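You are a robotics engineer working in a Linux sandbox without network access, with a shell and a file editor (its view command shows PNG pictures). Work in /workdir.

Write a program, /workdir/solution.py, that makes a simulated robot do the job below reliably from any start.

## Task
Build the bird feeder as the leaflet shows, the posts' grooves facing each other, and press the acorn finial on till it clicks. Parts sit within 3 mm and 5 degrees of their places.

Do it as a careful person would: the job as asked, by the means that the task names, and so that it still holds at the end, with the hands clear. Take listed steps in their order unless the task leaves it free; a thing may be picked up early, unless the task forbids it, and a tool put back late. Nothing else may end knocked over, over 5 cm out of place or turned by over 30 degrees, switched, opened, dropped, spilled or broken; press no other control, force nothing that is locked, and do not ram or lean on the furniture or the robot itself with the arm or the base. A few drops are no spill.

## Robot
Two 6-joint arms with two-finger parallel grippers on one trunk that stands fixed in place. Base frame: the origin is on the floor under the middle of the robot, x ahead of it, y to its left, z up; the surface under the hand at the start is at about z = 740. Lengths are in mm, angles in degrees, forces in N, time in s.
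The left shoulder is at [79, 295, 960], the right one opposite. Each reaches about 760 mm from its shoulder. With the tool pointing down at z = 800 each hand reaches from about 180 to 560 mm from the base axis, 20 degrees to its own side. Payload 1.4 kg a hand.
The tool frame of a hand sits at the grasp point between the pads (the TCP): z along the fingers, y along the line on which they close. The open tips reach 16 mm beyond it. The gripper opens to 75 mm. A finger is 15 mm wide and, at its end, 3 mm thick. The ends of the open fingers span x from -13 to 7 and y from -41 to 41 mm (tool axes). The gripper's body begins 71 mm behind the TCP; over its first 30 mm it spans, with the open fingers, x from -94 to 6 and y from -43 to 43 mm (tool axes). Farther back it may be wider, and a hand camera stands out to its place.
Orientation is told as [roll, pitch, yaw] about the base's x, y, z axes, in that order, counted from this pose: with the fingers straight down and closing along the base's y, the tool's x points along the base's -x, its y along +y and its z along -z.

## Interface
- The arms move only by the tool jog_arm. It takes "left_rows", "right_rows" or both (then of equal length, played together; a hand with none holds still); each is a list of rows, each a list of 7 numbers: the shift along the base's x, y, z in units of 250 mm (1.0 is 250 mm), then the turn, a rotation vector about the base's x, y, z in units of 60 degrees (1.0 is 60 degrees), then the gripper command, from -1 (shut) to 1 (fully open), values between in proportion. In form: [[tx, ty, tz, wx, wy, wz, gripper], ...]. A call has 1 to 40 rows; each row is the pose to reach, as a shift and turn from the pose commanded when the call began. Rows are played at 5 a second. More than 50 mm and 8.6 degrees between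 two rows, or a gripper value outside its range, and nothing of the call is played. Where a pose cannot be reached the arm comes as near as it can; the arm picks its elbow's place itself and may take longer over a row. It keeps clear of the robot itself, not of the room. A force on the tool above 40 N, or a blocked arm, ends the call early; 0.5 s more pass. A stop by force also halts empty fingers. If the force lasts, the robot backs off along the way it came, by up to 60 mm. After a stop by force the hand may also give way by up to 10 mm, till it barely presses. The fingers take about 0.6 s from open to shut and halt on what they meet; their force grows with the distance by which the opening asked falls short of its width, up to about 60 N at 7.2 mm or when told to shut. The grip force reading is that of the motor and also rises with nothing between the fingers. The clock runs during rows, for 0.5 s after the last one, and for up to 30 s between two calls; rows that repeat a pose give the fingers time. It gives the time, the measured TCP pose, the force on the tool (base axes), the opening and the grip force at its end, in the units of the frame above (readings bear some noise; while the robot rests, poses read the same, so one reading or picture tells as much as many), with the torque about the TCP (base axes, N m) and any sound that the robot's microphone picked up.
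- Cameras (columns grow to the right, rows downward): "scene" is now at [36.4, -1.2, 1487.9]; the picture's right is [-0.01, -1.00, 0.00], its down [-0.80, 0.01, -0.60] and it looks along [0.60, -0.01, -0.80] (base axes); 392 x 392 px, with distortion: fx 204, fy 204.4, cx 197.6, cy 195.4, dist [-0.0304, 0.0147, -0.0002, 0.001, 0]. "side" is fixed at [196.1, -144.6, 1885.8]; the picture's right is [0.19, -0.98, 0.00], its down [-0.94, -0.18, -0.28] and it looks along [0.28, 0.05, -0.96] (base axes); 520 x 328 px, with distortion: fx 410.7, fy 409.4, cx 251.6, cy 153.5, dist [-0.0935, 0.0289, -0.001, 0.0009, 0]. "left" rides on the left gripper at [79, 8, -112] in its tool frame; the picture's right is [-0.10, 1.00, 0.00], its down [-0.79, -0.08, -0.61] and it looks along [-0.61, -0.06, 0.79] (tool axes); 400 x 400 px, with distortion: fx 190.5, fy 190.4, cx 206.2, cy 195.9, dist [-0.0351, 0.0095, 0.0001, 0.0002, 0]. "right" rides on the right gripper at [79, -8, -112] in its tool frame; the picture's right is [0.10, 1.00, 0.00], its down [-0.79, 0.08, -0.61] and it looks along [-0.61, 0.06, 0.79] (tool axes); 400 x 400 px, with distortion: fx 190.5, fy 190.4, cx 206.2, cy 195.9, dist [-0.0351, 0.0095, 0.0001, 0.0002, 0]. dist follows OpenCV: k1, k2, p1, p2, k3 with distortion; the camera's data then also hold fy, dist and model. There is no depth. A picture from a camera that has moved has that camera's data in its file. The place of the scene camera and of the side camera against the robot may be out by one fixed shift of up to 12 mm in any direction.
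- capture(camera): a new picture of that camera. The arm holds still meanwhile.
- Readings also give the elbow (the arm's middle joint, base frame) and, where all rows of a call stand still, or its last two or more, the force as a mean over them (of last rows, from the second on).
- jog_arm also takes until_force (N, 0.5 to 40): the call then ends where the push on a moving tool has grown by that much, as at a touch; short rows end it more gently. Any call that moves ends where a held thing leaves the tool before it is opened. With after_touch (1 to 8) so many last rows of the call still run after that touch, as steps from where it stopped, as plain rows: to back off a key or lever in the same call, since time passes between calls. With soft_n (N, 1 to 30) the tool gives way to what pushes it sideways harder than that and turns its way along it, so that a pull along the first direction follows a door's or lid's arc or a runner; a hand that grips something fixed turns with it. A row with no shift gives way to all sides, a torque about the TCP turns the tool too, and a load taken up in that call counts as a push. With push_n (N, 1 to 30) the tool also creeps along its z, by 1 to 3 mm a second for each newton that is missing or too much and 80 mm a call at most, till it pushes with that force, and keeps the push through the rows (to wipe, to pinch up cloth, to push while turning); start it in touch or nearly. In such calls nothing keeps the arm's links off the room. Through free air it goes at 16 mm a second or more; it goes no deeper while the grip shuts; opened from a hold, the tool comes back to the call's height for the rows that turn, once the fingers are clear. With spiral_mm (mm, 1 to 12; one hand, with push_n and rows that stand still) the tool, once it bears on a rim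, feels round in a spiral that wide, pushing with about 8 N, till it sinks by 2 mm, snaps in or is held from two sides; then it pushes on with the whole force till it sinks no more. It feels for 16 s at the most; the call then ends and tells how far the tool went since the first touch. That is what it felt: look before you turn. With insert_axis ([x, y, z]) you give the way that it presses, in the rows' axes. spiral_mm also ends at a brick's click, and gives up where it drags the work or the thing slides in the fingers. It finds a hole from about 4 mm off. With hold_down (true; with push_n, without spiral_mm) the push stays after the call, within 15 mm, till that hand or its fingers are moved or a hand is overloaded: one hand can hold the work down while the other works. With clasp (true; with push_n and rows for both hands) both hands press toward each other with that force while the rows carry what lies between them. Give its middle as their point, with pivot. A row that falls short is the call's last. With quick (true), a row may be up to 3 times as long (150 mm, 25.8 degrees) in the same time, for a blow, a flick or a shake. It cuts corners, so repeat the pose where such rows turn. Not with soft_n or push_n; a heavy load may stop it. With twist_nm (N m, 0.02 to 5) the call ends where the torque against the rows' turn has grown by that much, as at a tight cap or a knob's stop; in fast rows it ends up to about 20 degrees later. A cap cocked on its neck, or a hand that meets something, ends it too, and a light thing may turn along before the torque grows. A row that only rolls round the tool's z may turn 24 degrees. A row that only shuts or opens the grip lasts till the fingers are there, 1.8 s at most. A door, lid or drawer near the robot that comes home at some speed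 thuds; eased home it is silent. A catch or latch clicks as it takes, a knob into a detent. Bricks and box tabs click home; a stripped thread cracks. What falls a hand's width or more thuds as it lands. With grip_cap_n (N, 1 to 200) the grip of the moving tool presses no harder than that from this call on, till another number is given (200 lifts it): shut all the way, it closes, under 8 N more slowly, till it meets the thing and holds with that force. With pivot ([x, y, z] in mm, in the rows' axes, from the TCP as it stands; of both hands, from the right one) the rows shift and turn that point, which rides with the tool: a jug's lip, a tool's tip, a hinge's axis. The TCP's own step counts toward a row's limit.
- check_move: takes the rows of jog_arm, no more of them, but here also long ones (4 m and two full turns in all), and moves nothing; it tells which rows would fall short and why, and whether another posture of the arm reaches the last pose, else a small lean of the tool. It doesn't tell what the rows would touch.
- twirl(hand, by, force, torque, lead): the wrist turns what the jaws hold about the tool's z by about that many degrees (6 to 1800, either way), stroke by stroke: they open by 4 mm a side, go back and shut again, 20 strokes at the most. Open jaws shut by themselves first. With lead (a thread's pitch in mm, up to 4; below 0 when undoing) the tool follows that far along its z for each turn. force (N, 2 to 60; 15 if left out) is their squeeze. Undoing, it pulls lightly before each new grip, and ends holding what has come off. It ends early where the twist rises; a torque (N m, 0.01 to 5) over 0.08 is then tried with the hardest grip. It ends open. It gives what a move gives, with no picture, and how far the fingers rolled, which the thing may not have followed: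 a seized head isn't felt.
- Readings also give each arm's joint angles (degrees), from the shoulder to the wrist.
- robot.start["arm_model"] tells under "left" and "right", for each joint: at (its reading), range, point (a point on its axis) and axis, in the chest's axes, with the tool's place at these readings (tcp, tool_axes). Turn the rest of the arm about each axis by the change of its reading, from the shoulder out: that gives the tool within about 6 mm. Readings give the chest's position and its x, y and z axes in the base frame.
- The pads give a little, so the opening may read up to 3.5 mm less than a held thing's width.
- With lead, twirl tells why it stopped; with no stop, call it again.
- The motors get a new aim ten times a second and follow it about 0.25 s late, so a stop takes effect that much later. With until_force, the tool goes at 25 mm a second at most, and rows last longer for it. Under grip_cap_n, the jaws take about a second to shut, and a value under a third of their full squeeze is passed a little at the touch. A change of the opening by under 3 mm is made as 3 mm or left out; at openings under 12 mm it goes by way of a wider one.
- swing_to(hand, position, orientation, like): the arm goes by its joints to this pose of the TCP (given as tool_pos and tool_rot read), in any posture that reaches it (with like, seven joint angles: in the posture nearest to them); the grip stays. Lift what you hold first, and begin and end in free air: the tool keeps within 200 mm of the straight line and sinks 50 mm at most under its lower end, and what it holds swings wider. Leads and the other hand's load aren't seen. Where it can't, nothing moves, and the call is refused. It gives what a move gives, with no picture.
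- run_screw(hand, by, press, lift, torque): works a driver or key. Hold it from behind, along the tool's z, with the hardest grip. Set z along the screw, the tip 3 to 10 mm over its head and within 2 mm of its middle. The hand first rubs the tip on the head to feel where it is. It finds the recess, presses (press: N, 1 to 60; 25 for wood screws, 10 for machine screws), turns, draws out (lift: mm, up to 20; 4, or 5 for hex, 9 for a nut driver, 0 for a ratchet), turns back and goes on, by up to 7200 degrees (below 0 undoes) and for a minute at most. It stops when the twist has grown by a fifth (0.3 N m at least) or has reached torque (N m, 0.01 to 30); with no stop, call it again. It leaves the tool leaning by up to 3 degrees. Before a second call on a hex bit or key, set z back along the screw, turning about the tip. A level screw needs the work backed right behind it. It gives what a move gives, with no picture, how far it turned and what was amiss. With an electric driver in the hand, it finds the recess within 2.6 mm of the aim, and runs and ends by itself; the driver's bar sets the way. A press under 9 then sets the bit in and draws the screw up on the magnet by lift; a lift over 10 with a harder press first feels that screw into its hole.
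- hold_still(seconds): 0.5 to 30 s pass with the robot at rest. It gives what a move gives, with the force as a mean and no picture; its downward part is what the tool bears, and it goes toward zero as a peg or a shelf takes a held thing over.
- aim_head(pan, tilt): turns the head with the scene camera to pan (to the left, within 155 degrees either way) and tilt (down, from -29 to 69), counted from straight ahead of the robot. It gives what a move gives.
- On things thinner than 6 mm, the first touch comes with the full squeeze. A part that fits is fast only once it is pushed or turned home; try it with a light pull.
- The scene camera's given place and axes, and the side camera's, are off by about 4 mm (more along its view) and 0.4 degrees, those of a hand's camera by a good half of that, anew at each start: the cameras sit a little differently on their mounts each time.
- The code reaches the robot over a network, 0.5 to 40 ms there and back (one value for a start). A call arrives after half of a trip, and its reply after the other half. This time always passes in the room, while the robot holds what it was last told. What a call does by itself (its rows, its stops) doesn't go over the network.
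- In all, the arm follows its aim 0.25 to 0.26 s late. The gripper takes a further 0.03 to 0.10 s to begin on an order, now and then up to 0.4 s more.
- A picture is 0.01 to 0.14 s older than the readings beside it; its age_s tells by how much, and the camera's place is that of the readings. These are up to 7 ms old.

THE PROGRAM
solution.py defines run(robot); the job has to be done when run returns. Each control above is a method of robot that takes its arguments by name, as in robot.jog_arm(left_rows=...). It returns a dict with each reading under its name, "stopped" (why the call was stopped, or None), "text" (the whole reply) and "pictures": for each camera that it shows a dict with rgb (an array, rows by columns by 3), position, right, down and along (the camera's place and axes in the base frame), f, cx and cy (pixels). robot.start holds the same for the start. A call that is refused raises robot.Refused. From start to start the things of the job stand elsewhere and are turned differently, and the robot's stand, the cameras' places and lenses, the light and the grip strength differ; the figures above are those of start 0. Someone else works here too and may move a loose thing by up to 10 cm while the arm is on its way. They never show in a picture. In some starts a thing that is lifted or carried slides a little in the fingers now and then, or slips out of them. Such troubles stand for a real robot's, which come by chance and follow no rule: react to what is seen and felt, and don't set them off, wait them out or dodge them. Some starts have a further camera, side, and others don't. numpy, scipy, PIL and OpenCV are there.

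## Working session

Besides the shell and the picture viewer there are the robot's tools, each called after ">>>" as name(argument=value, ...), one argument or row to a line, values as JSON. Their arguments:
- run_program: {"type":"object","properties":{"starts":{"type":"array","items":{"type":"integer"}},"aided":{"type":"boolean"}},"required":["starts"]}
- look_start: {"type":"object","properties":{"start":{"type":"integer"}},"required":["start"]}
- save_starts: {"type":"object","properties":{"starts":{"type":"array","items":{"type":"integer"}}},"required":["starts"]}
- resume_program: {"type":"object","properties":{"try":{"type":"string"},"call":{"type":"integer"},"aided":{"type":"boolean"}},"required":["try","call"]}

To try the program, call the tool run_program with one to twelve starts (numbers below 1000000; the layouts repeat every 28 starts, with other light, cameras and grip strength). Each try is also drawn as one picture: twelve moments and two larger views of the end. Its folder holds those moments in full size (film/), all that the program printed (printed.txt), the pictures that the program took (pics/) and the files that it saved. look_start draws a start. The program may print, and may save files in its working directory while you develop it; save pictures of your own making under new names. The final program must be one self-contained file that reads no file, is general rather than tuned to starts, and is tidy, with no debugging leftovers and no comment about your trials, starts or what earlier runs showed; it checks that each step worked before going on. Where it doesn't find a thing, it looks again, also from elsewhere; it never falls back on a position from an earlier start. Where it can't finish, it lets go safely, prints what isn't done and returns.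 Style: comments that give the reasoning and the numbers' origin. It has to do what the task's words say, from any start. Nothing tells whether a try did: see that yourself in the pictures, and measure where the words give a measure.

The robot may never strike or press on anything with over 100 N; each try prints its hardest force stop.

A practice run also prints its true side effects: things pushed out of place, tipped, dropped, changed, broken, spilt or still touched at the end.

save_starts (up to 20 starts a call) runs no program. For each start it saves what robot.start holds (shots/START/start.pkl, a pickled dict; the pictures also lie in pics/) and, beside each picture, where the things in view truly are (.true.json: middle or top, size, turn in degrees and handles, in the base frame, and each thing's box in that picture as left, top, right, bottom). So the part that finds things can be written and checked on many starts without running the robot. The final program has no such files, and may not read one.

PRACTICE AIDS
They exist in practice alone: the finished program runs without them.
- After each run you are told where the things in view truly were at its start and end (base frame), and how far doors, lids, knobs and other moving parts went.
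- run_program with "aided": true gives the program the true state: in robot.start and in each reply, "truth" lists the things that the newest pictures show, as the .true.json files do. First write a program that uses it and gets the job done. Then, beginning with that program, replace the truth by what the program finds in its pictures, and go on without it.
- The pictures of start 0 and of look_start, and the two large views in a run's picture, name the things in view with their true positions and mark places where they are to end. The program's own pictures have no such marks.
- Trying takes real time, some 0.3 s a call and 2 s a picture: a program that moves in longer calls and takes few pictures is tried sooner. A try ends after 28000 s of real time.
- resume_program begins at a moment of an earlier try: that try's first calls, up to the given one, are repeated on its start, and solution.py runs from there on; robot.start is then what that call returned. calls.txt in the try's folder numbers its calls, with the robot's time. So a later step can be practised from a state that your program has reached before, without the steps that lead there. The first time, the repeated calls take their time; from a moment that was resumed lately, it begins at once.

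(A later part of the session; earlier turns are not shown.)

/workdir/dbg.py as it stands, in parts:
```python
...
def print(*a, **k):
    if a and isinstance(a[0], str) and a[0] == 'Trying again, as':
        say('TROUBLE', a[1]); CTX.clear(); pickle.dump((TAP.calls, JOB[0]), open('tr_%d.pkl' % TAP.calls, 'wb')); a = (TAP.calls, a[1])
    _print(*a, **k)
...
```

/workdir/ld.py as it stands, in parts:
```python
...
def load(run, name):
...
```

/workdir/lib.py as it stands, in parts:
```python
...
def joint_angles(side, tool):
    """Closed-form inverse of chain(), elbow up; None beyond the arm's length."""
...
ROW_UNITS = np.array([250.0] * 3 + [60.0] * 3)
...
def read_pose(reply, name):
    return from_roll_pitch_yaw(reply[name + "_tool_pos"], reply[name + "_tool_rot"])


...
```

View /workdir/v/a.png

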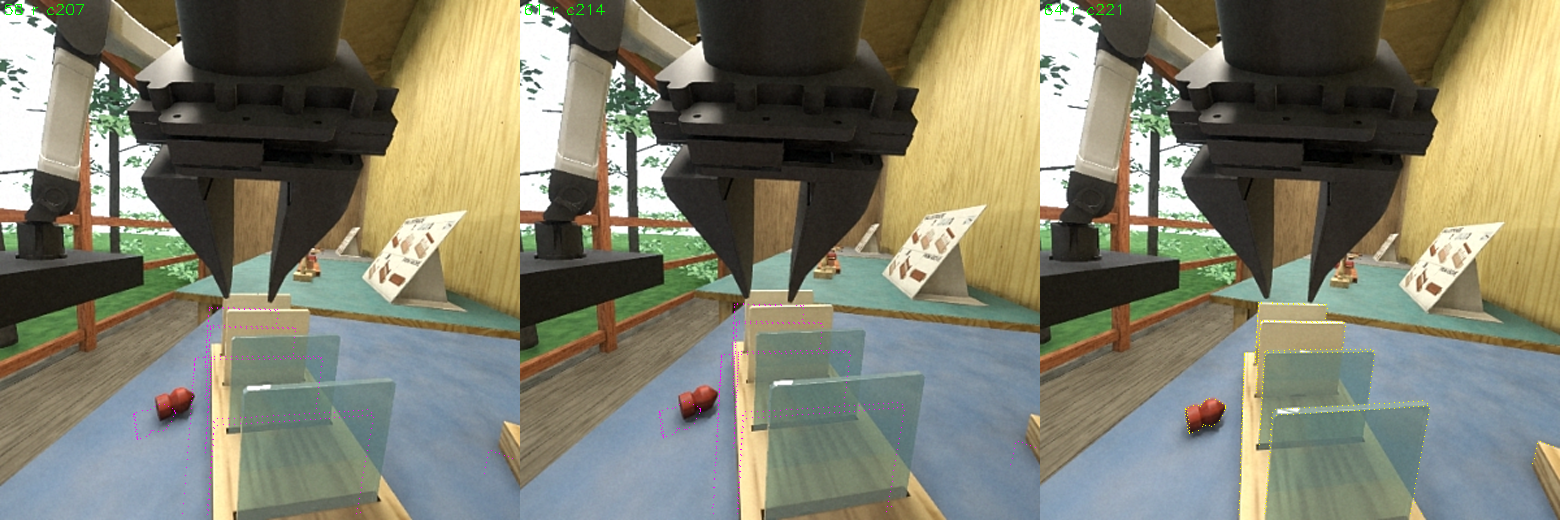

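```bash
cd /workdir && cat src/40_estimate.py | sed -n 1,150p | grep -n -A62 "^class Chain"; grep -n "BACKLASH\|^BIAS\|^CHAIN" src/40_estimate.py | head; cat > /tmp/c.py <<'EOF'
import pickle,sys; sys.path.insert(0,'/workdir')
from lib import *
np.set_printoptions(precision=1,suppress=True,linewidth=170)
C=pickle.load(open('/workdir/runs/026_start27/calls.pkl','rb'))
for i in (206,213,220,222):
    n,k,r=C[i-1]; print(i,n,r['right_tool_pos'],r['right_joint angles'],joint_angles(-1,read_pose(r,'right')),r['right_ft_force'],r['right_torque'],r['right_elbow'])
    rows=np.array(k['right_rows']); print('   last rows', (rows[-3:,:6]*ROW_UNITS).round(1).tolist())
EOF
python3 /tmp/c.py
```

```text
98:class Chain:
99-    """The true pose of a hand from its joint readings.
100-
101-    Fits to pictures show that the readings are out by an offset per joint (about 1 degree in
102-    the arm and 2 in the wrist), by a sag in step with each joint's load, and by one fixed shift.
103-    """
104-
105-    def __init__(self, filter_, side, read):
106-        self.side, self.bias, self.read = side, np.zeros(15), read
107-        self.slot = filter_.enrol(self, [1.2, 1.2, 1.2, 2.5, 2.5, 2.5] + [0.0, 0.1, 0.1, 0.3, 0.3, 0.3] + [12.0] * 3)
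108-        self.set(read)
109-
110-    def set(self, motors):
111-        self.motors, self.read = motors, np.clip(self.read, motors - BACKLASH, motors + BACKLASH)
112-        self.torques = own_weight_torques(self.side, motors)
113-        self.absorb(0)
114-
115-    def absorb(self, change):
116-        self.bias = self.bias + change
117-        self.true = self.read + self.bias[:6] + self.bias[6:12] * self.torques
118-        self.pose = shift(*self.bias[12:]) @ chain(self.side, self.true)[2]
119-
120-    def slopes(self):
121-        joints = jacobian(self.side, self.true, -self.bias[12:])
122-        slopes = np.zeros((6, STATES))
123-        slopes[:, self.slot] = np.hstack([joints, joints * self.torques, np.eye(6)[:, :3]])
124-        return slopes
125-
126-
127-class Thing(Node):
128-    def __init__(self, filter_, kind):
129-        super().__init__(filter_, None, np.eye(4), np.zeros(6))
130-        self.kind, self.found, self.fitted, self.seat = kind, False, False, None
131-        self.haunts = []    # the seats that it came from or was bound for: it may drop into them
132-        self.missed = 0     # pictures in a row that should have shown it, and did not
133-        self.grooves, self.tints = np.zeros(4), []
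134-
135-    def rename_axes(self, rotation):
136-        """The thing stands as it stood, but its axes turn out to be these."""
137-        self.local = self.local @ rotation
138-        self.filter.redefine(self.slot, twists(rotation).T @ np.eye(STATES)[self.slot])
139-
140-    @property
141-    def root(self):
142-        return self.parent.root if isinstance(self.parent, Thing) else self
143-
144-    @property
145-    def shape(self):
146-        return SHAPES[self.kind]
147-
148-    @property
149-    def middle(self):
150-        return carry(self.pose, self.shape.centre)
11:BACKLASH = np.array([0.13, 0.0, 0.0, 0.0, 0.06, 0.03])
111:        self.motors, self.read = motors, np.clip(self.read, motors - BACKLASH, motors + BACKLASH)
206 jog_arm [482.9, 123.9, 921.7] [38.0, 64.2, 0.0, 26.5, 58.9, 52.5, -51.0] [37.9 64.4 26.2 59.1 37.6 51. ] [-3.4, -2.2, -0.5] [0.03, 0.0, -0.02] [263.0, -141.0, 1074.8]
   last rows [[286.9, 602.1, -92.2, 18.2, -57.1, 138.8], [269.7, 631.8, -96.1, 19.9, -60.0, 143.0], [269.7, 631.8, -96.1, 19.9, -60.0, 143.0]]
213 jog_arm [480.0, 125.3, 916.8] [38.2, 64.9, 0.0, 26.2, 59.2, 52.6, -50.2] [38.2 64.7 26.6 58.9 37.4 50.2] [-2.5, -2.6, -1.0] [0.0, -0.02, -0.02] [262.8, -140.1, 1072.0]
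   last rows [[290.2, 604.6, -92.3, 18.6, -57.2, 139.4], [272.8, 634.3, -96.4, 20.3, -60.0, 143.6], [272.8, 634.3, -96.4, 20.3, -60.0, 143.6]]
220 jog_arm [477.8, 123.9, 917.5] [38.3, 61.4, 0.0, 33.0, 55.4, 52.8, -50.3] [38.3 61.2 33.3 55.2 37.2 50.2] [-1.5, -1.4, -0.8] [0.01, -0.02, 0.01] [258.0, -144.0, 1087.0]
   last rows [[289.3, 604.1, -92.3, 18.5, -57.2, 139.3], [271.9, 634.0, -96.4, 20.3, -60.0, 143.5], [271.9, 634.0, -96.4, 20.3, -60.0, 143.5]]
222 jog_arm [446.2, 217.6, 880.1] [59.5, 56.6, 0.0, 60.3, 10.3, 121.4, 25.6] [ 59.5  56.5  60.4  10.2 -31.3 -25.6] [0.0, 0.1, 0.5] [-0.02, 0.02, -0.02] [181.8, -93.1, 1104.8]
   last rows [[-33.8, 92.8, -32.2, 14.1, -1.5, -77.9], [-34.2, 92.2, -45.4, 14.1, -1.5, -77.9], [-34.2, 92.2, -45.4, 14.1, -1.5, -77.9]]
```

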